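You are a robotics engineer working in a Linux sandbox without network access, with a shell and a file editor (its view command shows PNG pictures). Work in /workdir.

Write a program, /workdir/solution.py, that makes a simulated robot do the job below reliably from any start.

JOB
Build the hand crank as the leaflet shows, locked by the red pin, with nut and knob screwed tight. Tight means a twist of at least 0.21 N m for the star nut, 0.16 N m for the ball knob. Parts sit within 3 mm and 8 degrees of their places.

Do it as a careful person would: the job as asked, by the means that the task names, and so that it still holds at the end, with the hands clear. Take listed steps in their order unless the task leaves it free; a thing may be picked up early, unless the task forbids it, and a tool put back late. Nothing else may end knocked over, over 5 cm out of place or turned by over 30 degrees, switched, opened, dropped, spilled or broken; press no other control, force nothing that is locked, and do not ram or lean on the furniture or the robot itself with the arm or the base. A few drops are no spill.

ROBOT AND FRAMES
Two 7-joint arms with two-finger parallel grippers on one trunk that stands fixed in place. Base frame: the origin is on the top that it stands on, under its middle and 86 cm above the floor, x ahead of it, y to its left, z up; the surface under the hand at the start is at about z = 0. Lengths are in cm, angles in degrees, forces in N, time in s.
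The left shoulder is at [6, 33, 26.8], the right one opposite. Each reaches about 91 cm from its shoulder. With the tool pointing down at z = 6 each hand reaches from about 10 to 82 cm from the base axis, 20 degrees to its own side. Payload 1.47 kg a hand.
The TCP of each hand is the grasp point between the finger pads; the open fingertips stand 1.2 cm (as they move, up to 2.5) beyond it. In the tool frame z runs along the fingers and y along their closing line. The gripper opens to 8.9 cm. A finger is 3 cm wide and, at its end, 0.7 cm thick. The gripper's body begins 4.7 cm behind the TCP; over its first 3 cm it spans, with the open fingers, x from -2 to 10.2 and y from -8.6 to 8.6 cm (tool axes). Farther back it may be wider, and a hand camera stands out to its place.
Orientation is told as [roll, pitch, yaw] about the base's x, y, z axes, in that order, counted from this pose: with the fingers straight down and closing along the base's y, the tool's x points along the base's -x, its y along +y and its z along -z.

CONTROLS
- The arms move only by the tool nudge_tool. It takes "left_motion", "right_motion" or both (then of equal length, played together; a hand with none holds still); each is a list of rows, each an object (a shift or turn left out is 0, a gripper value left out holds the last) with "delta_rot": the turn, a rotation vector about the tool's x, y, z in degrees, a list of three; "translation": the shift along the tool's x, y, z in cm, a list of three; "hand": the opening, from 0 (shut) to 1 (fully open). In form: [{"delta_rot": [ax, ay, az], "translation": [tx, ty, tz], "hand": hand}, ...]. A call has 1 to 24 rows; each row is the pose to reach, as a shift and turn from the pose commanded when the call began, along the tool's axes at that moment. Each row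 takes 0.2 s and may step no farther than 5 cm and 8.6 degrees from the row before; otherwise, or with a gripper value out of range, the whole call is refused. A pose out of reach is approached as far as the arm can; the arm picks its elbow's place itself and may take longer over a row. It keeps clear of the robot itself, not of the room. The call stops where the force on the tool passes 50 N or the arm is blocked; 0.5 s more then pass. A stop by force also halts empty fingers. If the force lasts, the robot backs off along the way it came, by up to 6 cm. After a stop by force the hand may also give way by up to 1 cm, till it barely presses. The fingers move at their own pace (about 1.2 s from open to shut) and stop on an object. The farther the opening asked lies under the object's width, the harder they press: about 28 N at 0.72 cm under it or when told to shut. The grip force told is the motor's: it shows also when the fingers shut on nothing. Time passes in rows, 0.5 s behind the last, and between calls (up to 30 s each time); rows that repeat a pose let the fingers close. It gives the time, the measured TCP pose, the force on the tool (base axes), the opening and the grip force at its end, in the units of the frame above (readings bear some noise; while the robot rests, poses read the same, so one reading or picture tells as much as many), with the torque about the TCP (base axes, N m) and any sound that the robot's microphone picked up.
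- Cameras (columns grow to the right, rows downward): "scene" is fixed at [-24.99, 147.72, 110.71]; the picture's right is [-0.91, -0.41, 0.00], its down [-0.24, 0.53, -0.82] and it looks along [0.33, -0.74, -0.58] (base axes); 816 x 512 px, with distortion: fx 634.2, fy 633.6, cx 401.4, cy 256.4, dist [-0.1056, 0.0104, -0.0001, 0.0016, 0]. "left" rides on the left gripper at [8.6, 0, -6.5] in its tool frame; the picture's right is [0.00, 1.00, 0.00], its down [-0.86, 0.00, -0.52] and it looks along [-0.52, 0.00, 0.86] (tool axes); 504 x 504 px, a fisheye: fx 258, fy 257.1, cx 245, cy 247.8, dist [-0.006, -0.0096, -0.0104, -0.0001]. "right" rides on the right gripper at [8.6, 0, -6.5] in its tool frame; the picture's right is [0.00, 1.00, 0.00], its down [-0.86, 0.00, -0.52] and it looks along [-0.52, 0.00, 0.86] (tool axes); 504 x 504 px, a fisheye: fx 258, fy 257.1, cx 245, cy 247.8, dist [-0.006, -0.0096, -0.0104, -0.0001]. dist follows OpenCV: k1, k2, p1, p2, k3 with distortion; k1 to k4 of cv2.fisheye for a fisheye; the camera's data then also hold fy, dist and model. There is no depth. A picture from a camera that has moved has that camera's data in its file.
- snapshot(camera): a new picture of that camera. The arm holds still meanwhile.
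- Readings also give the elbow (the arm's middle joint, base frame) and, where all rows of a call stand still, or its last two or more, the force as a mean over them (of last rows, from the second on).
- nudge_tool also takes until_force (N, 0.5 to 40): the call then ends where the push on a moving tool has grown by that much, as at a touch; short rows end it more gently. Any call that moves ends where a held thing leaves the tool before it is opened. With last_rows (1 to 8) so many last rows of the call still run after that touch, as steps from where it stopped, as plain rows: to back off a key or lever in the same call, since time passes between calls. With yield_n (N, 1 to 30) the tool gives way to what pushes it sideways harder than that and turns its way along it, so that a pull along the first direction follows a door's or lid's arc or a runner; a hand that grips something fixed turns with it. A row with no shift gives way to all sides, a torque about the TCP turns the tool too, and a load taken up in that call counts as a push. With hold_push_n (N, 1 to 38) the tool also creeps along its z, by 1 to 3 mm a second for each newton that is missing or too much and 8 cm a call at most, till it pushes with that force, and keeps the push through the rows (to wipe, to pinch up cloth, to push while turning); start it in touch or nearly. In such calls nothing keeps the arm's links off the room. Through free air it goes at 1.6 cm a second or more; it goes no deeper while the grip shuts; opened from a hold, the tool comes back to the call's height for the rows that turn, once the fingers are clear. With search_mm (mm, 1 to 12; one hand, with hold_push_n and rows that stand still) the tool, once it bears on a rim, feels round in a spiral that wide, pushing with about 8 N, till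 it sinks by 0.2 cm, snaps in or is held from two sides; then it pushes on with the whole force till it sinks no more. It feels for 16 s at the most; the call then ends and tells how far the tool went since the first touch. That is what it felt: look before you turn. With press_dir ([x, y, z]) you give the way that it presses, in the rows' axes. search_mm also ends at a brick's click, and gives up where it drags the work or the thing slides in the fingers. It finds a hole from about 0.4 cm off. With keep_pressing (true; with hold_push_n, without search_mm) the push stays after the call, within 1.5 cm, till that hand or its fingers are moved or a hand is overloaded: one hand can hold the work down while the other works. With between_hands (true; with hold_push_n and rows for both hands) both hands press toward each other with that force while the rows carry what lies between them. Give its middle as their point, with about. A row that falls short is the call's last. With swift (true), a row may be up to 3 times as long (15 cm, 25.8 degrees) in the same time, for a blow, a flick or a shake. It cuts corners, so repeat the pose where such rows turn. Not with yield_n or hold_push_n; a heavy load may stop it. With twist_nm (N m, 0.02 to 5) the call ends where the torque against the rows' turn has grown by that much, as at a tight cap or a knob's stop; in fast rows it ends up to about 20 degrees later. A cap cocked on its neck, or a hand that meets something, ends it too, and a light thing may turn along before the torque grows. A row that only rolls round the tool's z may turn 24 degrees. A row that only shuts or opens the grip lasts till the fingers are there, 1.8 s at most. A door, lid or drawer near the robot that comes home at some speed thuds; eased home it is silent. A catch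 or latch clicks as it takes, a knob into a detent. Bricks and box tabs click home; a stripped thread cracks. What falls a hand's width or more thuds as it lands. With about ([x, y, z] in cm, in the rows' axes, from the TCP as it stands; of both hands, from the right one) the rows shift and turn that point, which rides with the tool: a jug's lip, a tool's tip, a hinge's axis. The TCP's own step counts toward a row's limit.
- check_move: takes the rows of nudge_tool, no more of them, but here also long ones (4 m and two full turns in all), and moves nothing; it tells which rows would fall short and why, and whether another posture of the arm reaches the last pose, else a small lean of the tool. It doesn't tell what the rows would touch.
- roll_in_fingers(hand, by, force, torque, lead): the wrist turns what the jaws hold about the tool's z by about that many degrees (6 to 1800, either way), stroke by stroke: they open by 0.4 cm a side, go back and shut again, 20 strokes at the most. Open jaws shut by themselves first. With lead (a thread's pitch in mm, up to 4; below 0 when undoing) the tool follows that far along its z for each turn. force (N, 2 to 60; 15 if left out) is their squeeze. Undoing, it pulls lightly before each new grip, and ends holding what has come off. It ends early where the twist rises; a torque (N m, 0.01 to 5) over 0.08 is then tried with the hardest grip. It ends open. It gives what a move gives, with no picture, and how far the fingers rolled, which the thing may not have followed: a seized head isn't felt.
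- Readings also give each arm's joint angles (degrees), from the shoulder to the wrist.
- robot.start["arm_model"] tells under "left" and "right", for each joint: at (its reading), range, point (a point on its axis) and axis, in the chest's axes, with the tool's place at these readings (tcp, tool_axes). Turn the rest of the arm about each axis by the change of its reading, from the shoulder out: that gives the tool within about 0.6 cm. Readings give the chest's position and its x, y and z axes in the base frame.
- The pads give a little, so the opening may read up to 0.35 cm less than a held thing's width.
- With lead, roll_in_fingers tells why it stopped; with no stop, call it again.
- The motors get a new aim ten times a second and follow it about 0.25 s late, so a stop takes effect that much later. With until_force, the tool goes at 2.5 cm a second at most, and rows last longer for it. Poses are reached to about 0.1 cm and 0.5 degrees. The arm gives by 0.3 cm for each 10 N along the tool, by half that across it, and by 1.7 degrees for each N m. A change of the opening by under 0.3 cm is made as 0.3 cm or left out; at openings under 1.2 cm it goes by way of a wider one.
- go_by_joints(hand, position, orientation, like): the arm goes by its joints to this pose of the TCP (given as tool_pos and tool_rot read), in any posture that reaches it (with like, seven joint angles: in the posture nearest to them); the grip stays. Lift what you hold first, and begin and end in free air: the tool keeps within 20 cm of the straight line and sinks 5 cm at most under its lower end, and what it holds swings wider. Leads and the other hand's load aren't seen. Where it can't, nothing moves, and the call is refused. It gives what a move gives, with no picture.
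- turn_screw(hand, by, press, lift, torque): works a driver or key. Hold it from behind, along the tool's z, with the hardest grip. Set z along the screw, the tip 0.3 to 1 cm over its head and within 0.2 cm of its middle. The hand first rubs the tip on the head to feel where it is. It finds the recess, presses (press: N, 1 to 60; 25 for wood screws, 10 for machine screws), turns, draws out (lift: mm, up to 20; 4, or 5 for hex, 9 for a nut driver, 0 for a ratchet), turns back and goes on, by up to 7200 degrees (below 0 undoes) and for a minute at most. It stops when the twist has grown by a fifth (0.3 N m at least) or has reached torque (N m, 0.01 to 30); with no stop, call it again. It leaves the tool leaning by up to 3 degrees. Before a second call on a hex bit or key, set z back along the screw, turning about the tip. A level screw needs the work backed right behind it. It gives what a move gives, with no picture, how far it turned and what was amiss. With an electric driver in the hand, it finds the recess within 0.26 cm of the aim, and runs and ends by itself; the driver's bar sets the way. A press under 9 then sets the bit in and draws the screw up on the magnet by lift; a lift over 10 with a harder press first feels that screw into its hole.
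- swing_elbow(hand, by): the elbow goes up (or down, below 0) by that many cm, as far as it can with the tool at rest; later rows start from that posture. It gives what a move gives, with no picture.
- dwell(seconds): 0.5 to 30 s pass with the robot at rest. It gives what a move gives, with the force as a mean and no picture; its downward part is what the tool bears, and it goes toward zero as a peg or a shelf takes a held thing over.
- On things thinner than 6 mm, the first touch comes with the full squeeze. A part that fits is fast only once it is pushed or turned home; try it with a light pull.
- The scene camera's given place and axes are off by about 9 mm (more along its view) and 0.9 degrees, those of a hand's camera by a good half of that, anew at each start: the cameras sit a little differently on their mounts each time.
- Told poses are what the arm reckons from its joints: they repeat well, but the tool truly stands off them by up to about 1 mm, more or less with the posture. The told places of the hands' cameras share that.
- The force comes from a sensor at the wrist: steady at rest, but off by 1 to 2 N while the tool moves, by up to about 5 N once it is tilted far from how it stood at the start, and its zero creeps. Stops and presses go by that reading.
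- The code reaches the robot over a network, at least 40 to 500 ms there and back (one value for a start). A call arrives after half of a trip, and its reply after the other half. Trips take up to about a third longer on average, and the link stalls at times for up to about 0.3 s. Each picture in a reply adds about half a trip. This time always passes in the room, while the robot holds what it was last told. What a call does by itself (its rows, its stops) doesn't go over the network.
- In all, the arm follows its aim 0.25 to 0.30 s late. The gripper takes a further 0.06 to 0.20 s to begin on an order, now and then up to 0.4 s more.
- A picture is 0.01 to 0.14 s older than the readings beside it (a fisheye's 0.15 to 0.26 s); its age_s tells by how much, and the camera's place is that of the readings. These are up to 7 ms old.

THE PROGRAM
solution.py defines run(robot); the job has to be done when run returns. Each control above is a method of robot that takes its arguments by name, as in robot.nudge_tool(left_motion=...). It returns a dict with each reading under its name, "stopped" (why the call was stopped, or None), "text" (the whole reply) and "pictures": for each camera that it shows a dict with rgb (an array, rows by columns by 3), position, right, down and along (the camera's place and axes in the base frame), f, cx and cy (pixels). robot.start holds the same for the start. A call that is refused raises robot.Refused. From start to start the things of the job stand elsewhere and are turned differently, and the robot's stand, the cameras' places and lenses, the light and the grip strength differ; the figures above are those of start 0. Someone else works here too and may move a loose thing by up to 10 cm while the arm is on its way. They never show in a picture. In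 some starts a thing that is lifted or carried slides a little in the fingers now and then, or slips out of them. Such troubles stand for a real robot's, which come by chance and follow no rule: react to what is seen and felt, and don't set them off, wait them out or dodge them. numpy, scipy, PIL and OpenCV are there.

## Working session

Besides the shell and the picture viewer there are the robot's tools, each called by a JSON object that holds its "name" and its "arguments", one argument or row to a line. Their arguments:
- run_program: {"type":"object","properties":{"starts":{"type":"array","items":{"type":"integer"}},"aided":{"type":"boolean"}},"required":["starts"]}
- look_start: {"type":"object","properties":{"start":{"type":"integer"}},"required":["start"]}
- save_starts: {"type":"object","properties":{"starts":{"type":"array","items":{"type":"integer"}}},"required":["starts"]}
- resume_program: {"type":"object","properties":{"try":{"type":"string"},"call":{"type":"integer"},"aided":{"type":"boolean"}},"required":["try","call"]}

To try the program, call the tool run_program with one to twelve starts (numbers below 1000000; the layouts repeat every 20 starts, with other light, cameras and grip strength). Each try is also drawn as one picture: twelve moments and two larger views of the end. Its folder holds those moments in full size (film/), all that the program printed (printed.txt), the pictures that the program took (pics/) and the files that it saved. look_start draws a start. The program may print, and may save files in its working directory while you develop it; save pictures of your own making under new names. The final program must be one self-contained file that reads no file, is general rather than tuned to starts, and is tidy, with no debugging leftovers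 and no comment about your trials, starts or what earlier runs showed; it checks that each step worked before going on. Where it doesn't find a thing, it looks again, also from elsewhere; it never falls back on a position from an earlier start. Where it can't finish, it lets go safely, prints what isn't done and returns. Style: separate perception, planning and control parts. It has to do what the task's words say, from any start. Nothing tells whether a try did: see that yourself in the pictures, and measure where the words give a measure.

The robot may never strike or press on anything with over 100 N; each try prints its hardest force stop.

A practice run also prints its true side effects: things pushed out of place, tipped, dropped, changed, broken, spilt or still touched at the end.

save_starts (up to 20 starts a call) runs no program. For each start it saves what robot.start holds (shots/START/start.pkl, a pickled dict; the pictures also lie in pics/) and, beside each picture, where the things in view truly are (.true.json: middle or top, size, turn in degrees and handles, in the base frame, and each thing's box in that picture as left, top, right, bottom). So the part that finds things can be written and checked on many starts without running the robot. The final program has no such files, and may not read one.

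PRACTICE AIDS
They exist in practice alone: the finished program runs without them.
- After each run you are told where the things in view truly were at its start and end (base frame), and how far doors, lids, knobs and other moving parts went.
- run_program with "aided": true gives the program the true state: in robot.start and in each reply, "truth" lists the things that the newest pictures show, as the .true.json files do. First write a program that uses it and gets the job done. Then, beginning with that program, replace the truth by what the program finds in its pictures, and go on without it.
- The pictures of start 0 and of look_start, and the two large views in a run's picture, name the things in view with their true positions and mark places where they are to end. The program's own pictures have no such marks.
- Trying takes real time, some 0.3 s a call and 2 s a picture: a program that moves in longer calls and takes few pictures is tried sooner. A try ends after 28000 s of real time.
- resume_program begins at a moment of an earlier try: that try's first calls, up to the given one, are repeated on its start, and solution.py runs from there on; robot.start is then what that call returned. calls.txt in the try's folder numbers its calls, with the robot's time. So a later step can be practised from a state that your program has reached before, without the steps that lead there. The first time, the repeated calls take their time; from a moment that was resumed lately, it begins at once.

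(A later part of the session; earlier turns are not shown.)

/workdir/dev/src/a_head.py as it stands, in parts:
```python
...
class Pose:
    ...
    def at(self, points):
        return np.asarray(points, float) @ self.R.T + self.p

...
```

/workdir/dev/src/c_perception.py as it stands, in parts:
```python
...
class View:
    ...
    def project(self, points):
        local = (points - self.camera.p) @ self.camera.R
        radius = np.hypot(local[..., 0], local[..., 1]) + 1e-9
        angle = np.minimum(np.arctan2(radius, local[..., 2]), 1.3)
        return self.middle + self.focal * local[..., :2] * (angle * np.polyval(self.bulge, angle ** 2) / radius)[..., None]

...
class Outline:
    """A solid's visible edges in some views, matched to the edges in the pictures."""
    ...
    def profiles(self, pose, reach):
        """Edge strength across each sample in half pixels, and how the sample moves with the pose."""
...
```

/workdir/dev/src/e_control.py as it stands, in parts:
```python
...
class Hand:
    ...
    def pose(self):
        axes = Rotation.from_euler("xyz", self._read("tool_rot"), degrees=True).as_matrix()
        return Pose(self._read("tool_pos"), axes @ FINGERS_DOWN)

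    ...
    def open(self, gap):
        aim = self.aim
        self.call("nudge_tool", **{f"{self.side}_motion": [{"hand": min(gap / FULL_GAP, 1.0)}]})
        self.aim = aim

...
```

```bash
cd /workdir/dev; cat src/d_planning.py src/e_control.py
```

```text
# =============================================================================
# Planning
# =============================================================================

FINGERS_DOWN = np.diag([-1.0, 1.0, -1.0])
FULL_GAP = 8.9
WORK_YAW = -90.0        # the middle of the left wrist's range, with the camera beside the work
NEAREST = 19.0          # the upright tool stays this far from the shoulder's axis
CAMERA_OFFSET = 8.6


def tool_axes(yaw):
    return turn(UP * yaw) @ FINGERS_DOWN


def tool_yaw(axes):
    return bearing(axes[:, 1]) - 90.0


def finger_length(gap):
    """How far the fingertips stand beyond the TCP at this opening."""
    return math.sqrt(5.5 ** 2 - (gap / 2 - 0.9) ** 2) - 3.0


def plan_grasp(part, pose, board, shoulder):
    """The tool pose at which the fingers close on a part that stands upright."""
    tips = pose.at(UP * part.tips)
    tips[2] = max(tips[2], board + 0.08)
    away = flat(tips - shoulder)
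    lean = min(25.0, 3.5 * (NEAREST - np.linalg.norm(away)))
    yaw = bearing(away) - 180.0 if lean > 0 else WORK_YAW
    if part.period:
        yaw += wrap(pose.yaw - yaw, part.period)
    axes = tool_axes(yaw)
    if lean > 0:
        axes = axes @ turn(EY * -(lean + 6.0))
    return Pose(tips - axes[:, 2] * finger_length(part.width), axes)


@dataclass
class Seat:
    goal: Pose          # where the part is to sit
    entry: float        # how far above that its foot meets the work
    rims: tuple         # heights above the goal at which it may land on a rim
    slack: float = 0.3  # it counts as seated this far above the goal


def plan_seat(part, mount, arm):
    """Where a part goes, given the poses of the mount and (once it is on) of the crank arm."""
    if part is KNOB:
        return Seat(arm @ Pose([STUD_RADIUS, 0, ARM_TOP + 0.75]), STUD_TOP - ARM_TOP - 0.75, (0.55,))
    if part is PIN:
        shank = 5.15
        hole = arm.at([PIN_RADIUS, 0, ARM_TOP])
        return Seat(Pose(hole - UP * shank, mount.R), shank, (shank, mount.p[2] + BAR_TOP - hole[2] + shank))
    bush_top = BAR_TOP + BRONZE.height + BUSHING.height
    foot, rims = {
        BRONZE: (BAR_TOP, (SHOULDER_TOP,)),
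        BUSHING: (BAR_TOP + BRONZE.height, (SHOULDER_TOP,)),
        SPROCKET: (BAR_TOP + BRONZE.height, (bush_top,)),
        ARM: (BAR_TOP + BRONZE.height + SPROCKET_SHOULDER, (bush_top,)),
        STEEL: (bush_top, (SHOULDER_TOP,)),
        NUT: (bush_top + STEEL.height + 0.7, ()),
    }[part]
    return Seat(mount @ Pose(UP * foot), SPINDLE_TOP - foot, tuple(z - foot for z in (SPINDLE_TOP,) + rims))


def facing(part, goal, hold, yaw):
    """The goal turned about its axis, as far as the part's shape allows, for a tool at this yaw."""
    spin = wrap(yaw - tool_yaw((goal @ hold.inverse()).R))
    if part in (SPROCKET, ARM):
        spin = round(spin / part.period) * part.period
    return goal @ Pose.upright([0, 0, 0], spin)


# =============================================================================
# Control
# =============================================================================

class Hand:
    """One arm: its readings, and moves given as poses in the base frame."""

    def __init__(self, robot, side):
        self.robot, self.side, self.reading = robot, side, robot.start
        self.shoulder = np.array(robot.start["arm_model"][side]["point"][0]) + robot.start["chest position"]
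        self.aim = self.pose

    def _read(self, name):
        return np.array(self.reading[f"{self.side}_{name}"], float)

    @property
    def pose(self):
        axes = Rotation.from_euler("xyz", self._read("tool_rot"), degrees=True).as_matrix()
        return Pose(self._read("tool_pos"), axes @ FINGERS_DOWN)

    @property
    def force(self):
        steady = f"{self.side}_mean force" in self.reading
        return self._read("mean force" if steady else "contact_force")

    @property
    def twist(self):
        """The torque against a clockwise turn about the tool's z."""
        return -float(self._read("wrist_torque") @ self.pose.axis)

    @property
    def gap(self):
        return float(self._read("finger_gap"))

    @property
    def outward(self):
        return unit(flat(self.aim.p - self.shoulder))

    def call(self, control, **arguments):
        """Runs a control of the robot that leaves the tool where it ends."""
        self.reading = getattr(self.robot, control)(**arguments)
        self.aim = self.pose
        return self.reading

    def _rows(self, poses):
        steps = [self.aim.inverse() @ pose for pose in poses]
        return [{"translation": step.p.tolist(), "delta_rot": turn_vector(step.R).tolist()} for step in steps]

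    def follow(self, poses, **options):
        """Goes through the poses, one a row. False if it was stopped on the way."""
        for first in range(0, len(poses), 20):
            batch = poses[first:first + 20]
            reply = self.call("nudge_tool", **{f"{self.side}_motion": self._rows(batch)}, **options)
            if reply["stopped"] or "hold_push_n" in options:
                return not reply["stopped"]
            if "out of reach" in reply["text"]:
                raise Trouble("the arm fell short of a pose")
            self.aim = batch[-1]
        return True

    def line(self, goal, step=4.0, swing=8.0):
        """Poses from the aim to the goal, turning the way for which the last joint has room."""
        start = self.aim
        yaw = wrap(tool_yaw(goal.R) - tool_yaw(start.R))
        wrist = self._read("joint angles")[6] + yaw - wrap(bearing(goal.p - self.shoulder) - bearing(self.outward))
        yaw += wrap(wrist) - wrist
        lean = turn_vector(start.R.T @ turn(UP * -yaw) @ goal.R)
        count = math.ceil(max(np.linalg.norm(goal.p - start.p) / step,
                              (abs(yaw) + np.linalg.norm(lean)) / swing, 1))
        return [Pose(start.p + (goal.p - start.p) * s, turn(UP * yaw * s) @ start.R @ turn(lean * s))
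                for s in np.arange(1, count + 1) / count]

    def move(self, goal, step=4.0):
        if not self.follow(self.line(goal, step)):
            raise Trouble(f"the hand was stopped on its way: {self.reading['stopped']}")

    def settle(self, goal, step=4.0):
        """A move through free air, repeated until little is left of its error."""
        self.move(goal, step)
        for _ in range(3):
            self.aim = self.pose
            if (np.linalg.norm(self.aim.p - goal.p) < 0.04
                    and np.linalg.norm(turn_vector(self.aim.R.T @ goal.R)) < 0.35):
                return
            self.move(goal)

    def feel(self, goal, step=0.1, force=3.0):
        """Creeps towards the goal. True if it touched something first."""
        poses = self.line(goal, step)
        return not self.follow(poses + poses[-1:] * 2, until_force=force)

    def nudge(self, offset=(0, 0, 0), rotation=(0, 0, 0), pivot=None):
        """A small step from the aim, then a rest for steady readings."""
        poses = [self.aim.turned(np.multiply(rotation, s), pivot).shifted(np.multiply(offset, s))
                 for s in (0.5, 1, 1, 1)]
        return self.follow(poses)

    def reaches(self, poses):
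        reply = self.robot.check_move(**{f"{self.side}_motion": self._rows(poses)})
        return reply

    def open(self, gap):
        aim = self.aim
        self.call("nudge_tool", **{f"{self.side}_motion": [{"hand": min(gap / FULL_GAP, 1.0)}]})
        self.aim = aim

    def shut(self):
        self.open(0.0)

    def picture(self):
        """The hand camera's picture; the hand first rests for as long as the picture lags."""
        self.follow([self.aim] * 2)
        return self.robot.snapshot(camera=self.side)


class Fitter:
    """Moves in which the hand, or the part in it, touches the work."""

    MOST_PUSH = 26.0

    def __init__(self, hand):
        self.hand = hand

    def _relief(self, force):
        """The sideways step that takes a sideways force off the tool."""
        return flat(force) * 0.04

    def _righting(self, axes):
        """The turn that takes most of a tilt away from the given axes out of the tool."""
        return flat(turn_vector(axes @ self.hand.pose.R.T)) * 0.7

    def find_hole(self, hold, goal, reach=3.0):
        """Feels round for the hole from its rim, then stands the part straight again."""
        hand = self.hand
        down = (hand.aim.R.T @ -goal.axis).tolist()
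        hand.follow([hand.aim] * 2, hold_push_n=4, search_mm=reach, press_dir=down)
        part = hand.aim @ hold
        hand.nudge(rotation=turn_vector(goal.R @ part.R.T), pivot=part.p)

    def push(self, axes, pivot_depth, zero, floor):
        """Pushes straight down in short steps until the tool sinks no more or is at the floor.

        The arm gives outward as it pushes, so each step also goes a little inward.
        """
        hand, stalls = self.hand, 0
        for _ in range(45):
            force, before = hand.force - zero, hand.pose.p
            if stalls >= 2 or before[2] < floor:
                return
            depth = min(0.2, (self.MOST_PUSH - force[2]) * 0.04)
            hand.nudge(self._relief(force) - (UP + 0.4 * hand.outward) * depth,
                       self._righting(axes), before - UP * pivot_depth)
            stuck = before[2] - hand.pose.p[2] < 0.04 and (hand.force - zero)[2] > self.MOST_PUSH - 7
            stalls = stalls + 1 if stuck else 0

    def wobble(self, angle, pivot_depth):
        """Rocks the pressed part round its axis, to work it past a catch."""
        start = self.hand.aim
        pivot = self.hand.pose.p - UP * pivot_depth
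        poses = []
        for row in range(18):
            size, phase = angle * min(1, (row + 1) / 3, (17 - row) / 3), row * math.pi / 4
            poses.append(start.turned([size * math.cos(phase), size * math.sin(phase), 0], pivot))
        self.hand.follow(poses + [start] * 2)

    def unload(self, axes, pivot_depth, zero):
        """Eases the tool off until it bears on nothing."""
        hand = self.hand
        for _ in range(7):
            force = hand.force - zero
            if np.linalg.norm(force) < 2.0:
                break
            outward = hand.outward
            hand.nudge(force * 0.05 + (UP * (force @ outward) + outward * force[2]) * 0.03,
                       self._righting(axes), hand.pose.p - UP * pivot_depth)
        hand.aim = hand.pose

    def press_home(self, axes, pivot_depth, zero, home):
        """Presses a tight part down until the tool is at the height home. True if it got there."""
        hand, angle = self.hand, 2.0
        for _ in range(9):
            before = hand.pose.p[2]
            self.push(axes, pivot_depth, zero, home - 0.6)
            log('pushed', hand.pose.p.round(2), hand.force, 'home', round(home, 2))
            if hand.pose.p[2] < home + 0.25:
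                break
            angle = 3.0 if hand.pose.p[2] < before - 0.3 else min(angle + 0.75, 5.0)
            self.wobble(angle, pivot_depth)
        reached = hand.pose.p[2] < home + 0.25
        self.unload(axes, pivot_depth, zero)
        return reached

    def screw_down(self, part, start):
        """Turns the gripped part from the tool pose start until it is tight; gives the turns made."""
        hand, turns = self.hand, 0.0
        while turns < 14:
            reply = hand.call("roll_in_fingers", hand=hand.side, by=720, force=15,
                              torque=part.twist, lead=THREAD_PITCH * 10)
            turns += reply["fingers rolled"] / 360
            log('rolled', reply["fingers rolled"], reply["stopped"], hand.pose.p.round(2), hand.force)
            place = start.p + start.axis * THREAD_PITCH * min(turns, 7)
            hand.settle(Pose(place, align(hand.pose.axis, start.axis) @ hand.pose.R))
            if reply["stopped"] or "stopped" in reply["text"]:
                break
        return turns

    def tighten(self, part):
        """Grips the part and twists it in small steps; gives the torque that it held."""
        hand = self.hand
        rest = hand.twist
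        hand.shut()
        if abs(hand.gap - part.width) > 0.5:
            return 0.0
        turned = 0.0
        while turned < 25 and hand.twist - rest < part.twist:
            hand.nudge(rotation=hand.aim.axis * 1.0)
            turned += 1.0
        held = hand.twist - rest
        log('tighten', turned, round(held, 2), hand.force, hand.gap)
        hand.nudge(rotation=hand.aim.axis * -1.0)
        return held
```

```bash
cd /workdir/dev; cat src/x_aided.py pl.py rl.py vw.py t4.py t5.py t6.py
```

```text
import pickle
LOG = []
TRUE = {BRONZE: 'bronze thrust', BUSHING: 'brass bushing', SPROCKET: 'chain sprocket', ARM: 'crank arm', STEEL: 'steel top', NUT: 'star nut', PIN: 'lock pin', KNOB: 'ball knob', MOUNT: 'crank mount'}
def log(*a):
    print('  ', *a)
def true_pose(part, reply):
    for t in reply['truth']:
        if TRUE[part] in t['name']:
            P = Pose.upright(t['centre'], t['yaw'])
            if part is ARM: P = P @ Pose(R=turn(EY * t['tilt']))
            P = P @ Pose({ARM: [-5.8, 0, -1.25], MOUNT: [-5, 0, -4.8]}.get(part, [0, 0, -part.height / 2]))
            P.true = t
            return P
class Job:
    def __init__(s, robot):
        s.robot = robot; s.hand = Hand(robot, 'left'); s.fit = Fitter(s.hand); s.known = {}; s.first = {}
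    def snap(s, tag):
        r = s.hand.picture()
        c = {k: v for k, v in r['pictures']['left'].items() if k != 'rgb'}
        LOG.append(dict(tag=tag, cam=c, tool=(s.hand.pose.p, s.hand.pose.R), gap=s.hand.gap, truth=r['truth'], clock=s.hand.reading['clock']))
        for part in TRUE:
            P = true_pose(part, r)
            if P is not None:
                old = s.known.get(part)
                if old is not None and not tag.startswith(part.name) and np.linalg.norm(old.p - P.p) > .8 and part is not getattr(s, 'cur', None):
                    print('MOVED', tag, s.hand.reading['clock'], part.name, old.true['centre'], P.true['centre'], P.true['yaw'], P.true['tilt'])
                s.known[part] = P
        return r
    def travel(s, goal, z):
        h = s.hand
        if h.aim.p[2] < z - .1: h.move(h.aim.at_height(z))
        h.move(goal.at_height(max(z, goal.p[2])), 3)
        if goal.p[2] < z: h.move(goal, 3)
    def looks(s, tag, tool):
        top = tool.shifted(flat(tool.R[:, 0]) * -CAMERA_OFFSET).at_height(19)
        if np.linalg.norm(flat(top.p - s.hand.shoulder)) < 20: top = tool.at_height(19)
        s.travel(top, 19); s.snap(tag + ' top')
    def prepare(s):
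        r = Hand(s.robot, 'right'); r.move(Pose([34, -27, 31], tool_axes(60)))
        h = s.hand
        h.move(Pose([32, 46, 28], tool_axes(-90)))
        for x, y, z, yaw in [(32, 46, 26, -90), (32, 30, 26, -90), (32, 14, 26, -90), (32, -2, 26, -90), (30, 10, 22, -150), (32, 22, 24, -210), (32, 34, 22, -270), (28, 34, 22, -180)]:
            h.move(Pose([x, y, z], tool_axes(yaw))); s.snap('survey')
        m = s.known[MOUNT]
        h.open(1.0)
        spot = Pose(m.at([9.8, 0, BAR_TOP + finger_length(1.0)]), tool_axes(-90))
        s.travel(spot.shifted(UP * 1.2), 19); s.snap('touch')
        h.feel(spot.shifted(-UP), .06, 2); s.board = h.pose.p[2] - finger_length(h.gap) - BAR_TOP; log('board', round(s.board, 2))
    def offs(s, part, hold):
        P = s.known[part]; now = s.hand.pose @ hold
        return (P.p - now.p).round(2), P.true['yaw'], P.true['tilt'], s.hand.gap
    def pick(s, part):
        h = s.hand
        h.open(part.width + 1.6)
        g = plan_grasp(part, s.known[part], s.board, h.shoulder)
        s.looks(part.name, g)
        for k in range(3):
            P = s.known[part]
            g = plan_grasp(part, P, s.board, h.shoulder)
            pre = g.shifted(UP * (part.height - part.tips + 2))
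            s.travel(pre, 19); h.settle(pre); s.snap(part.name + ' over')
            if np.linalg.norm(s.known[part].p - P.p) < .3: break
            print('MOVED late', part.name, P.true['centre'], s.known[part].true)
        if h.feel(g, .25, 4): log('touched on the way', h.pose.p, g.p)
        h.settle(g); h.shut()
        hold = h.pose.inverse() @ Pose([*P.p[:2], P.p[2]], P.R)
        if abs(h.gap - part.width) > .3:
            print('MISSED', part.name, h.gap, s.known[part].true); h.open(part.width + 1.6); return None
        h.move(h.aim.shifted(UP * (6 if part is PIN else 3)), 1); s.snap(part.name + ' lifted')
        o = s.offs(part, hold)
        if np.linalg.norm(o[0]) > .15 or o[2] > 1: print('SLID lifted', part.name, o)
        return hold
    def place(s, part, hold):
        h = s.hand; fit = s.fit
        seat = plan_seat(part, s.known[MOUNT], s.known[ARM])
        goal = facing(part, seat.goal, hold, WORK_YAW)
        tool = goal @ hold.inverse()
        hang = h.pose.p[2] - (h.pose @ hold).p[2]
        s.travel(tool.shifted(goal.axis * (seat.entry + .6)), s.board + SPINDLE_TOP + 1.5 + hang)
        h.settle(tool.shifted(goal.axis * (seat.entry + .6))); s.snap(part.name + ' above')
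        o = s.offs(part, hold)
        if abs(h.gap - part.width) > .4:
            print('LOST', part.name, h.reading['clock'], h.gap, s.known[part].true); return False
        if np.linalg.norm(o[0]) > .15 or o[2] > 1 + goal.tilt:
            print('SLID above', part.name, o)
            hold = h.pose.inverse() @ Pose(s.known[part].p, (h.pose @ hold).R); tool = goal @ hold.inverse(); h.settle(tool.shifted(goal.axis * (seat.entry + .6)))
        zero = h.force
        for k in range(6):
            left = ((h.aim @ hold).p - goal.p) @ goal.axis
            touched = h.feel(h.aim.shifted(-goal.axis * (left + .5)), .12)
            left = ((h.pose @ hold).p - goal.p) @ goal.axis
            log(part.name, 'stop', touched, round(left, 2), (h.pose.p - tool.p)[:2].round(2), h.gap)
            if left < seat.slack: break
            if any(abs(left - r) < .25 for r in seat.rims) and k < 4:
                fit.find_hole(hold, goal); continue
            if part is SPROCKET:
                h.open(part.width + .5); h.settle(Pose(h.pose.p, tool.R)); zero = h.force
                h.feel(h.aim.shifted(-UP * (left + .6)), .08, 2); h.shut()
                hold = Pose([0, 0, finger_length(part.width) + SPROCKET_SHOULDER], hold.R); tool = goal @ hold.inverse()
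            s.snap(part.name + ' tight')
            if not fit.press_home(tool.R, 3.0, zero, tool.p[2]): print('NOT HOME', part.name)
            break
        if part.twist:
            turns = fit.screw_down(part, h.pose); t = fit.tighten(part); log('turns', turns, t)
        h.open(part.width + 1.2); h.move(h.aim.shifted(UP * 4), 2)
        v = Pose(goal.p, tool_axes(-90)).at_height(19.5)
        s.travel(v.shifted([0, -4, 0]), 19.5); s.snap(part.name + ' done')
        t = s.known[part].true; log('=>', part.name, t['centre'], t['yaw'], t['tilt'])
        return True
def run(robot):
    j = Job(robot)
    try:
        j.prepare()
        for part in LEAFLET_ORDER:
            j.cur = part
            for k in range(3):
                try:
                    hold = j.pick(part)
                    if hold is not None and j.place(part, hold): break
                except Trouble as e:
                    print('STOP', part.name, e, j.hand.reading['clock'], j.hand.pose.p.round(1), j.hand.gap, j.hand.force)
                    j.snap(part.name + ' stop'); print('   gap', j.hand.gap, j.known[part].true)
                j.hand.open(8.9); j.hand.move(j.hand.aim.at_height(24))
                for y in (40, 22, 4): j.hand.move(Pose([32, y, 26], tool_axes(-90))); j.snap(part.name + ' search')
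                print('NOW', {k: j.known[part].true[k] for k in ('centre', 'yaw', 'tilt')})
                if j.known[part].true['tilt'] > 10: raise Trouble('fallen')
    except (Trouble, robot.Refused) as e:
        print('TROUBLE', e, j.hand.reading['text'][-300:] if 'reach' in j.hand.reading['text'] else '', j.hand.pose.p, j.hand.reading['left_joint angles'])
    finally:
        pickle.dump(LOG, open('log.pkl', 'wb'))
import sys,time,pickle,os
src=''.join(open('/workdir/dev/src/'+f).read() for f in ['a_head.py','b_parts.py','c_perception.py'])
exec(compile(src,'src','exec'))
from rl import run as loadrun
from vw import grid
np.set_printoptions(precision=2,suppress=True,linewidth=160)
TRUE = {BRONZE: 'bronze thrust', BUSHING: 'brass bushing', SPROCKET: 'chain sprocket', ARM: 'crank arm', STEEL: 'steel top', NUT: 'star nut', PIN: 'lock pin', KNOB: 'ball knob', MOUNT: 'crank mount'}
H={BRONZE:.4,BUSHING:3.8,SPROCKET:3.7,ARM:0,STEEL:.3,NUT:1.6,PIN:6.8,KNOB:4.1,MOUNT:0}
def true_pose(part, truth):
    for t in truth:
        if TRUE[part] in t['name']:
            P = Pose.upright(t['centre'], t['yaw'])
            if part is ARM: P = P @ Pose(R=turn(EY * t['tilt']))
            return P @ Pose({ARM: [-5.8, 0, -1.25], MOUNT: [-5, 0, -4.8]}.get(part, [0, 0, -H[part] / 2]))
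def views(name):
    L=loadrun('/workdir/runs/'+name); V=[]
    for l in L:
        v=View(l['cam'],Pose(*l['tool']),l['gap']); v.tag=l['tag']; v.truth=l['truth']; V.append(v)
    return V
def calibrated(name):
    V=views(name); S=[v for v in V if v.tag=='survey']
    f='/workdir/dev/cal_'+name+'.pkl'
    if os.path.exists(f): C=Pose(*pickle.load(open(f,'rb')))
    else:
        C=calibrate(S,3.3)
        for v in S: v.camera=v.told@C
        T=true_pose(MOUNT,S[1].truth)
        m,q=fit(MOUNT.solid,T,S,[.3,.3,.6,0,0,2]); dz=T.p[2]-m.p[2]
        print('cal',C.p,turn_vector(C.R),'mount',m.p-T.p,round(m.yaw,2),q)
        C=C.shifted(S[0].told.R.T@UP*dz); pickle.dump((C.p,C.R),open(f,'wb'))
    for v in V: v.camera=v.told@C
    return V
def overlay(v,solid,pose,others=(),size=400,pad=1.25,col=(0,255,0),text=''):
    c=v.project(pose.at(solid.skin)); mid=(c.min(0)+c.max(0))/2; r=max((c.max(0)-c.min(0)).max()/2*pad,15); k=size/2/r
    M=np.array([[k,0,size/2-k*mid[0]],[0,k,size/2-k*mid[1]]])
    im=cv2.warpAffine(v.rgb,M,(size,size),flags=cv2.INTER_CUBIC)
    im=np.uint8(255*(im/255)**.7)
    for _,p,t in Outline(solid,pose,[v],others).samples:
        for q in v.project(pose.at(p))*k+M[:,2]: cv2.circle(im,tuple(np.int32(q*16)),14,col,-1,cv2.LINE_AA,4)
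    cv2.putText(im,text,(3,14),0,.45,(255,255,0),1)
    return im
RUNS=['027_start7','028_start0','028_start2','028_start3','028_start9']
import pickle,glob,numpy as np
from PIL import Image
def run(d):
    L=pickle.load(open(d+'/log.pkl','rb'))
    P=sorted(glob.glob(d+'/pics/*_left.png'),key=lambda p:int(p.split('/')[-1].split('_')[0]))[1:]
    for l,p in zip(L,P):
        l['cam']['rgb']=np.array(Image.open(p).convert('RGB')); l['path']=p
    return L
import pickle,numpy as np,cv2
from PIL import Image
def load(p): return pickle.load(open(p,'rb'))
def project(cam,P):
    P=np.asarray(P,float); d=P-np.array(cam['position'])
    x=d@np.array(cam['right']);y=d@np.array(cam['down']);z=d@np.array(cam['along'])
    k=cam['dist']
    if cam['model']=='fisheye':
        r=np.hypot(x,y)+1e-12; th=np.arctan2(r,z); t2=th*th
        s=th*(1+t2*(k[0]+t2*(k[1]+t2*(k[2]+t2*k[3]))))/r
        return np.stack([cam['cx']+cam['f']*x*s,cam['cy']+cam['fy']*y*s],-1)
    x=x/z;y=y/z;r2=x*x+y*y;s=1+r2*(k[0]+r2*(k[1]+r2*k[4]))
    return np.stack([cam['cx']+cam['f']*(x*s+2*k[2]*x*y+k[3]*(r2+2*x*x)),cam['cy']+cam['fy']*(y*s+k[2]*(r2+2*y*y)+2*k[3]*x*y)],-1)
def plane(cam,c,u,v,w,h,res):
    a=(np.arange(int(w*res))+.5)/res-w/2;b=(np.arange(int(h*res))+.5)/res-h/2
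    P=np.array(c)+a[None,:,None]*np.array(u)+b[:,None,None]*np.array(v)
    q=project(cam,P).astype(np.float32)
    return cv2.remap(cam['rgb'],q[...,0],q[...,1],cv2.INTER_CUBIC)
def grid(ims,n,path):
    ims=list(ims)
    while len(ims)%n: ims.append(ims[0]*0)
    Image.fromarray(np.vstack([np.hstack(ims[i:i+n]) for i in range(0,len(ims),n)])).save(path)
from pl import *
for r in RUNS:
    V=calibrated(r); S=V[:8]; out=[]; t=time.time()
    for p in [MOUNT,*LEAFLET_ORDER]:
        T=[x for x in (true_pose(p,v.truth) for v in S) if x is not None][0]
        z=3.3+p.spot[1]+p.raised
        P,q=find(p,S,[10,-20,z-1],[55,70,z+1.1],3.3)
        out.append('%s %.2f %s %s'%(p.name[:8],q,None if P is None else (P.p-T.p).round(2),None if P is None else (round(P.tilt,1),round(wrap(P.yaw-T.yaw,p.period),1) if p.period else 0)))
        if P is not None and p is PIN: im=[overlay(v,p.stand,Pose(P.p,T.R),[(p.solid,P)],300) for v in (S[2],S[3],S[4],S[5])]
    print(r,round(time.time()-t,1)); print('\n'.join(out))
grid(im,4,'../v/a.png')
from pl import *
rg=np.random.default_rng(1); ims=[]
for p in LEAFLET_ORDER:
  print(p.name)
  for r in RUNS:
    V=calibrated(r); T={v.tag:v for v in V}
    if p.name+' above' not in T: continue
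    o,a,b=T[p.name+' over'],T[p.name+' lifted'],T[p.name+' above']
    P=true_pose(p,o.truth); P0,q0=fit(p.solid,P,[o],[.3,.3,0,0,0,3*bool(p.period)],standing(p,P,3.3))
    A=true_pose(p,a.truth); A=Pose(P0.p+UP*(A.p[2]-P.p[2]),P0.R); hold=a.tool.inverse()@A
    hold=Pose(hold.p,hold.R@turn(UP*(0 if p.period else bearing(hold.R.T@EY)-90)))
    sp=[.3,.3,.3,5,5,3*bool(p.period)]
    res=[]
    for v in (a,b):
        Q,q=fit(p.solid,v.tool@hold,[v],sp); h=v.tool.inverse()@Q
        g=[0,0,p.grip]; bad=0
        for k in range(6):
            d=Pose(rg.normal(size=3)*[.25,0,.25],turn(EY*rg.normal()*4)); c=hold.at(g)
            h1=Pose(c+d.p+d.R@(hold.p-c),d.R@hold.R)
            Q1,q1=fit(p.solid,v.tool@h1,[v],sp); bad+=np.linalg.norm(Q1.p-Q.p)>.12
        res.append('%s %s q%.2f c%.2f bad%d'%((h.at(g)-hold.at(g)).round(2),turn_vector(h.R@hold.R.T).round(0),q,colour_match(p,[Q],[v])[0],bad))
        if r=='028_start3': ims.append(overlay(v,p.solid,Q,size=330,text=v.tag))
    print('   q0 %.2f'%q0,' | '.join(res))
grid(ims,6,'../v/a.png')
from pl import *
ims=[]
for p in LEAFLET_ORDER:
  print(p.name)
  for r in RUNS:
    V=calibrated(r); T={v.tag:v for v in V}
    if p.name+' done' not in T: continue
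    v=T[p.name+' done']; M=true_pose(MOUNT,v.truth)
    prev=LEAFLET_ORDER[:LEAFLET_ORDER.index(p)]
    F={BRONZE:3.3,BUSHING:3.7,SPROCKET:3.7,ARM:5.6,STEEL:7.5,NUT:7.8}
    def goal(q,M):
        if q is ARM: 
            A=true_pose(ARM,v.truth); return Pose(M.at([0,0,5.6]),A.R)
        if q in F: return M@Pose([0,0,F[q]])
        A=goal(ARM,M)
        return Pose(A.at([6.5,0,1.2])-UP*SHANK) if q is PIN else A@Pose([12.5,0,1.2])
    oth=[(q.solid,goal(q,M)) for q in prev]
    M2,qm=fit(MOUNT.solid,M,[v],[.15,.15,0,0,0,1],oth+[(p.solid,goal(p,M))])
    G=goal(p,M2); oth=[(q.solid,goal(q,M2)) for q in prev]+[(MOUNT.solid,M2)]
    sp=[.04,.04,.3,2,2,6*bool(p.period)] if p is not STEEL else [.12,.12,.12,6,6,0]
    Q,q=max((fit(p.solid,G@Pose.upright([0,0,0],s),[v],sp,oth) for s in (np.arange(0,p.period,20) if 0<p.period<360 else [0])),key=lambda a:a[1])
    Q1,q1=fit(p.solid,Pose(G.p+UP*1.5,Q.R),[v],sp,oth)
    print('   M',(M2.p-M.p)[:2].round(2),'%.2f'%qm,(Q.p-G.p).round(2),'tilt %.1f yaw %.1f'%(Q.tilt,Q.yaw),'q%.2f c%.2f'%(q,colour_match(p,[Q],[v])[0]),'| from high',(Q1.p-G.p)[2].round(2),'%.2f'%q1)
    if r=='028_start3' or (p is STEEL): ims.append(overlay(v,p.solid,Q,oth,size=330,text=v.tag+r[3:]))
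grid(ims,6,'../v/a.png')
```

```bash
cd /workdir; ls; ls runs | tail -8; ls runs/028_start0; cat runs/028_start0/printed.txt | cut -c1-220 | head -120
```

```text
__pycache__
dev
mont.py
pics
runs
shots
solution.py
start0
v
025_start1
026_start1
027_start7
028_start0
028_start2
028_start3
028_start9
029_start7
calls.txt
film
film.png
log.pkl
pics
printed.txt
solution.py
   board 3.33
   bronze washer stop True 0.04 [ 0.04 -0.  ] 3.38
   => bronze washer [36.3, 36.0, 6.8] -90.0 0
   brass bushing stop True 0.06 [0.01 0.02] 1.8
   => brass bushing [36.3, 36.0, 8.9] -90.0 0
   sprocket stop True 3.55 [ 0.02 -0.05] 2.41
   pushed [36.3  35.96 14.47] [-1.19 -0.5  25.56] home 11.39
   pushed [36.26 35.98 14.06] [ 0.4  -0.25 23.26] home 11.39
   pushed [36.18 35.98 13.5 ] [ 0.84  0.75 23.45] home 11.39
   pushed [36.17 35.96 12.98] [-1.05  0.08 25.22] home 11.39
   pushed [36.17 36.02 12.49] [-2.53 -1.25 24.47] home 11.39
   pushed [36.15 35.96 11.66] [ 0.86  0.62 24.62] home 11.39
   pushed [36.23 35.98 11.43] [-0.58  0.72 25.51] home 11.39
   => sprocket [36.2, 36.0, 8.8] -90.0 0
   crank arm stop True 0.0 [0.01 0.03] 4.39
   => crank arm [36.2, 30.2, 9.9] -90.0 3
   steel washer stop True 0.0 [-0.02  0.02] 2.99
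   => steel washer [36.2, 36.0, 11.0] -90.0 1
   star nut stop True 0.07 [0.03 0.01] 3.13
   rolled 720.0 None [36.23 36.   14.42] [-0.18 -0.01  0.12]
   rolled 720.0 None [36.2  36.05 14.28] [-0.33  0.44  0.12]
   rolled 720.0 None [36.21 36.   13.98] [-0.31 -0.04  0.18]
   rolled 23.0 the twist at the wrist rose to the torque asked for [36.2  35.96 13.81] [-0.39  0.16  0.  ]
   tighten 2.0 0.35 [-0.44 -0.2   0.26] 3.02
   turns 6.063888888888889 0.35000219528160437
   => star nut [36.2, 36.0, 11.9] -109.0 0
   red pin stop True -0.01 [0.01 0.01] 1.76
   => red pin [36.2, 29.6, 8.1] -90.0 0
SLID above ball knob (array([ 0.03, -0.16,  0.03]), -90.0, 3, 3.74)
   ball knob stop True -0.01 [ 0.01 -0.1 ] 3.74
   rolled 720.0 None [35.99 23.31 13.48] [-0.27  0.14 -0.09]
   rolled 720.0 None [35.98 23.36 13.31] [-0.33  0.07 -0.17]
   rolled 673.0 the twist at the wrist rose to the torque asked for [36.11 23.31 12.98] [-0.3   0.18  0.12]
   tighten 2.0 0.28 [-1.81 -0.26  0.23] 3.74
   turns 5.8694444444444445 0.2789046355087776
   => ball knob [36.0, 23.4, 11.5] -90.0 4
```

View /workdir/runs/028_start3/film.png

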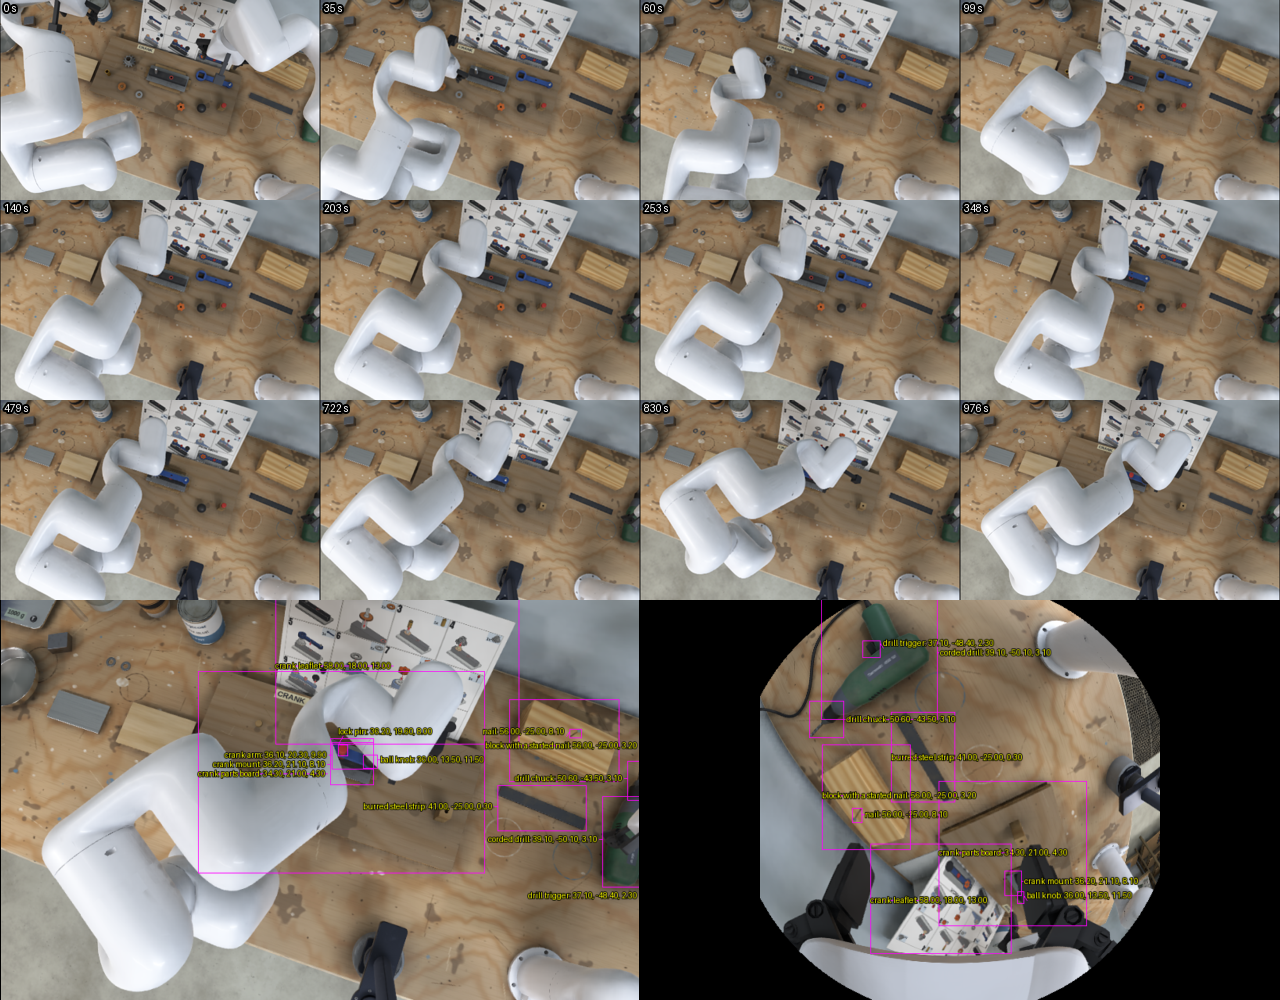

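```bash
cd /workdir/dev; python t6.py 2>&1 | cut -c1-150
```

```text
bronze washer
   M [ 0.05 -0.04] 0.85 [ 0.01 -0.01  0.1 ] tilt 0.2 yaw -90.1 q0.95 c0.61 | from high 0.41 0.95
   M [-0.1  -0.04] 0.83 [0.   0.01 0.07] tilt 0.3 yaw -90.0 q0.97 c0.55 | from high 0.56 0.97
   M [0.05 0.14] 0.84 [0.01 0.01 0.11] tilt 0.1 yaw -89.9 q0.96 c0.52 | from high 0.71 0.96
   M [0.01 0.03] 0.83 [0.01 0.02 0.03] tilt 0.3 yaw -89.8 q0.98 c0.61 | from high 0.56 0.98
   M [ 0.13 -0.01] 0.83 [0.   0.02 0.16] tilt 0.4 yaw -90.2 q0.97 c0.56 | from high 0.65 0.98
brass bushing
   M [ 0.04 -0.03] 0.83 [-0.02 -0.02  0.02] tilt 1.0 yaw -90.1 q0.36 c0.35 | from high 1.34 0.44
   M [-0.12 -0.03] 0.79 [-0.01 -0.03  0.  ] tilt 1.5 yaw -90.0 q0.64 c0.32 | from high 1.02 0.42
   M [0.08 0.14] 0.84 [0.01 0.02 0.1 ] tilt 0.9 yaw -89.8 q0.56 c0.31 | from high 1.0 0.46
   M [0.01 0.04] 0.81 [-0.    0.01  0.05] tilt 0.1 yaw -89.8 q0.54 c0.30 | from high 0.87 0.48
   M [ 0.14 -0.  ] 0.80 [0.02 0.04 0.08] tilt 1.5 yaw -90.2 q0.42 c0.37 | from high 1.5 0.33
sprocket
   M [-0.02 -0.04] 0.83 [-0.06  0.01 -0.  ] tilt 0.6 yaw -0.5 q0.70 c0.75 | from high 1.33 0.40
   M [-0.1  -0.02] 0.79 [0.02 0.01 0.1 ] tilt 0.5 yaw -89.9 q0.74 c0.78 | from high 1.24 0.40
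   M [0.04 0.14] 0.85 [-0.01 -0.01  0.21] tilt 0.2 yaw -0.3 q0.79 c0.74 | from high 0.98 0.56
   M [-0.02  0.1 ] 0.79 [-0.02  0.04  0.01] tilt 0.2 yaw -0.4 q0.68 c0.78 | from high 1.85 0.37
   M [ 0.06 -0.09] 0.80 [-0.02  0.04  0.17] tilt 0.3 yaw -0.2 q0.69 c0.76 | from high 0.74 0.57
crank arm
   M [-0.09 -0.  ] 0.81 [0.01 0.04 0.07] tilt 3.3 yaw -89.9 q0.85 c0.86 | from high 0.17 0.78
   M [0.01 0.13] 0.89 [-0.01  0.01  0.1 ] tilt 3.5 yaw -89.9 q0.92 c0.86 | from high 0.26 0.92
   M [0.08 0.1 ] 0.85 [-0.02  0.05  0.05] tilt 3.4 yaw -90.0 q0.88 c0.86 | from high 0.2 0.90
   M [ 0.09 -0.1 ] 0.91 [-0.01  0.05  0.12] tilt 3.4 yaw -89.9 q0.90 c0.87 | from high 0.22 0.88
steel washer
   M [-0.1  -0.04] 0.85 [ 0.02 -0.02  0.05] tilt 0.4 yaw -89.8 q0.95 c0.86 | from high 1.41 0.67
   M [0.03 0.13] 0.90 [0.08 0.   0.04] tilt 1.3 yaw -89.9 q0.93 c0.89 | from high 1.48 0.58
   M [0.06 0.08] 0.86 [ 0.03 -0.    0.06] tilt 1.7 yaw -89.8 q0.98 c0.85 | from high 1.37 0.74
   M [-0.03 -0.09] 0.84 [ 0.18 -0.08  0.05] tilt 1.3 yaw -89.6 q0.93 c0.82 | from high 1.5 0.65
star nut
   M [-0.11 -0.04] 0.85 [0.01 0.02 0.  ] tilt 1.1 yaw -49.5 q0.40 c0.82 | from high 0.09 0.38
   M [0.07 0.06] 0.90 [0.   0.   0.03] tilt 0.4 yaw -49.2 q0.30 c0.77 | from high 0.12 0.29
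   M [0.04 0.03] 0.86 [ 0.01  0.01 -0.01] tilt 0.7 yaw -47.2 q0.33 c0.83 | from high 0.09 0.33
   M [ 0.09 -0.1 ] 0.79 [ 0.01 -0.01  0.36] tilt 0.5 yaw -91.4 q0.32 c0.86 | from high 0.46 0.29
red pin
   M [-0.08 -0.03] 0.80 [-0.08 -0.06 -0.06] tilt 1.5 yaw -0.0 q0.53 c0.81 | from high 0.3 0.40
   M [0.08 0.07] 0.80 [ 0.06 -0.03  0.04] tilt 1.1 yaw 0.0 q0.45 c0.85 | from high 0.35 0.31
   M [0.05 0.08] 0.83 [-0.02 -0.03 -0.05] tilt 0.4 yaw -0.0 q0.41 c0.84 | from high 0.26 0.30
   M [ 0.14 -0.08] 0.82 [0.03 0.17 0.2 ] tilt 1.6 yaw -0.0 q0.31 c0.85 | from high 0.15 0.35
ball knob
   M [-0.07  0.  ] 0.96 [ 0.11 -0.01 -0.02] tilt 4.1 yaw -92.0 q0.98 c0.70 | from high 0.33 0.98
   M [0.13 0.05] 0.87 [ 0.03 -0.01 -0.07] tilt 3.1 yaw -90.0 q0.99 c0.74 | from high 0.13 0.99
   M [0.05 0.05] 0.82 [ 0.02 -0.   -0.05] tilt 4.0 yaw -91.0 q0.96 c0.72 | from high 0.18 0.95
   M [ 0.01 -0.1 ] 0.88 [-0.03 -0.    0.  ] tilt 4.1 yaw -103.0 q0.99 c0.71 | from high 0.28 0.96
```

```bash
cd /workdir/dev; python - <<'E'
import re
s=open('pl.py').read()
a=s.index("    for _,p,t in Outline"); b=s.index("    cv2.putText")
s=s[:a]+'''    O=Outline(solid,pose,[v],others)
    if O.samples:
        offsets,st,_=O.profiles(pose,4); st=np.minimum(st/O.CLEAR_EDGE,1.5)
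        sc=np.clip(st[:,np.abs(offsets)<=.5].max(1)-np.percentile(st,40,axis=1),0,.6)/.6
        for q,c in zip(v.project(pose.at(O.samples[0][1]))*k+M[:,2],sc): cv2.circle(im,tuple(np.int32(q*16)),18,(int(255*(1-c)),int(255*c),int(255*(1-c))),-1,cv2.LINE_AA,4)
'''+s[b:]
open('pl.py','w').write(s)
E
sed -i "s/size=330,text=v.tag+r\[3:\]/size=440,text=v.tag+r[3:]/; s/if r=='028_start3' or (p is STEEL)/if r=='028_start3'/; s/grid(ims,6/grid(ims,4/" t6.py; python t6.py >/dev/null
```

```text
(no output)
```

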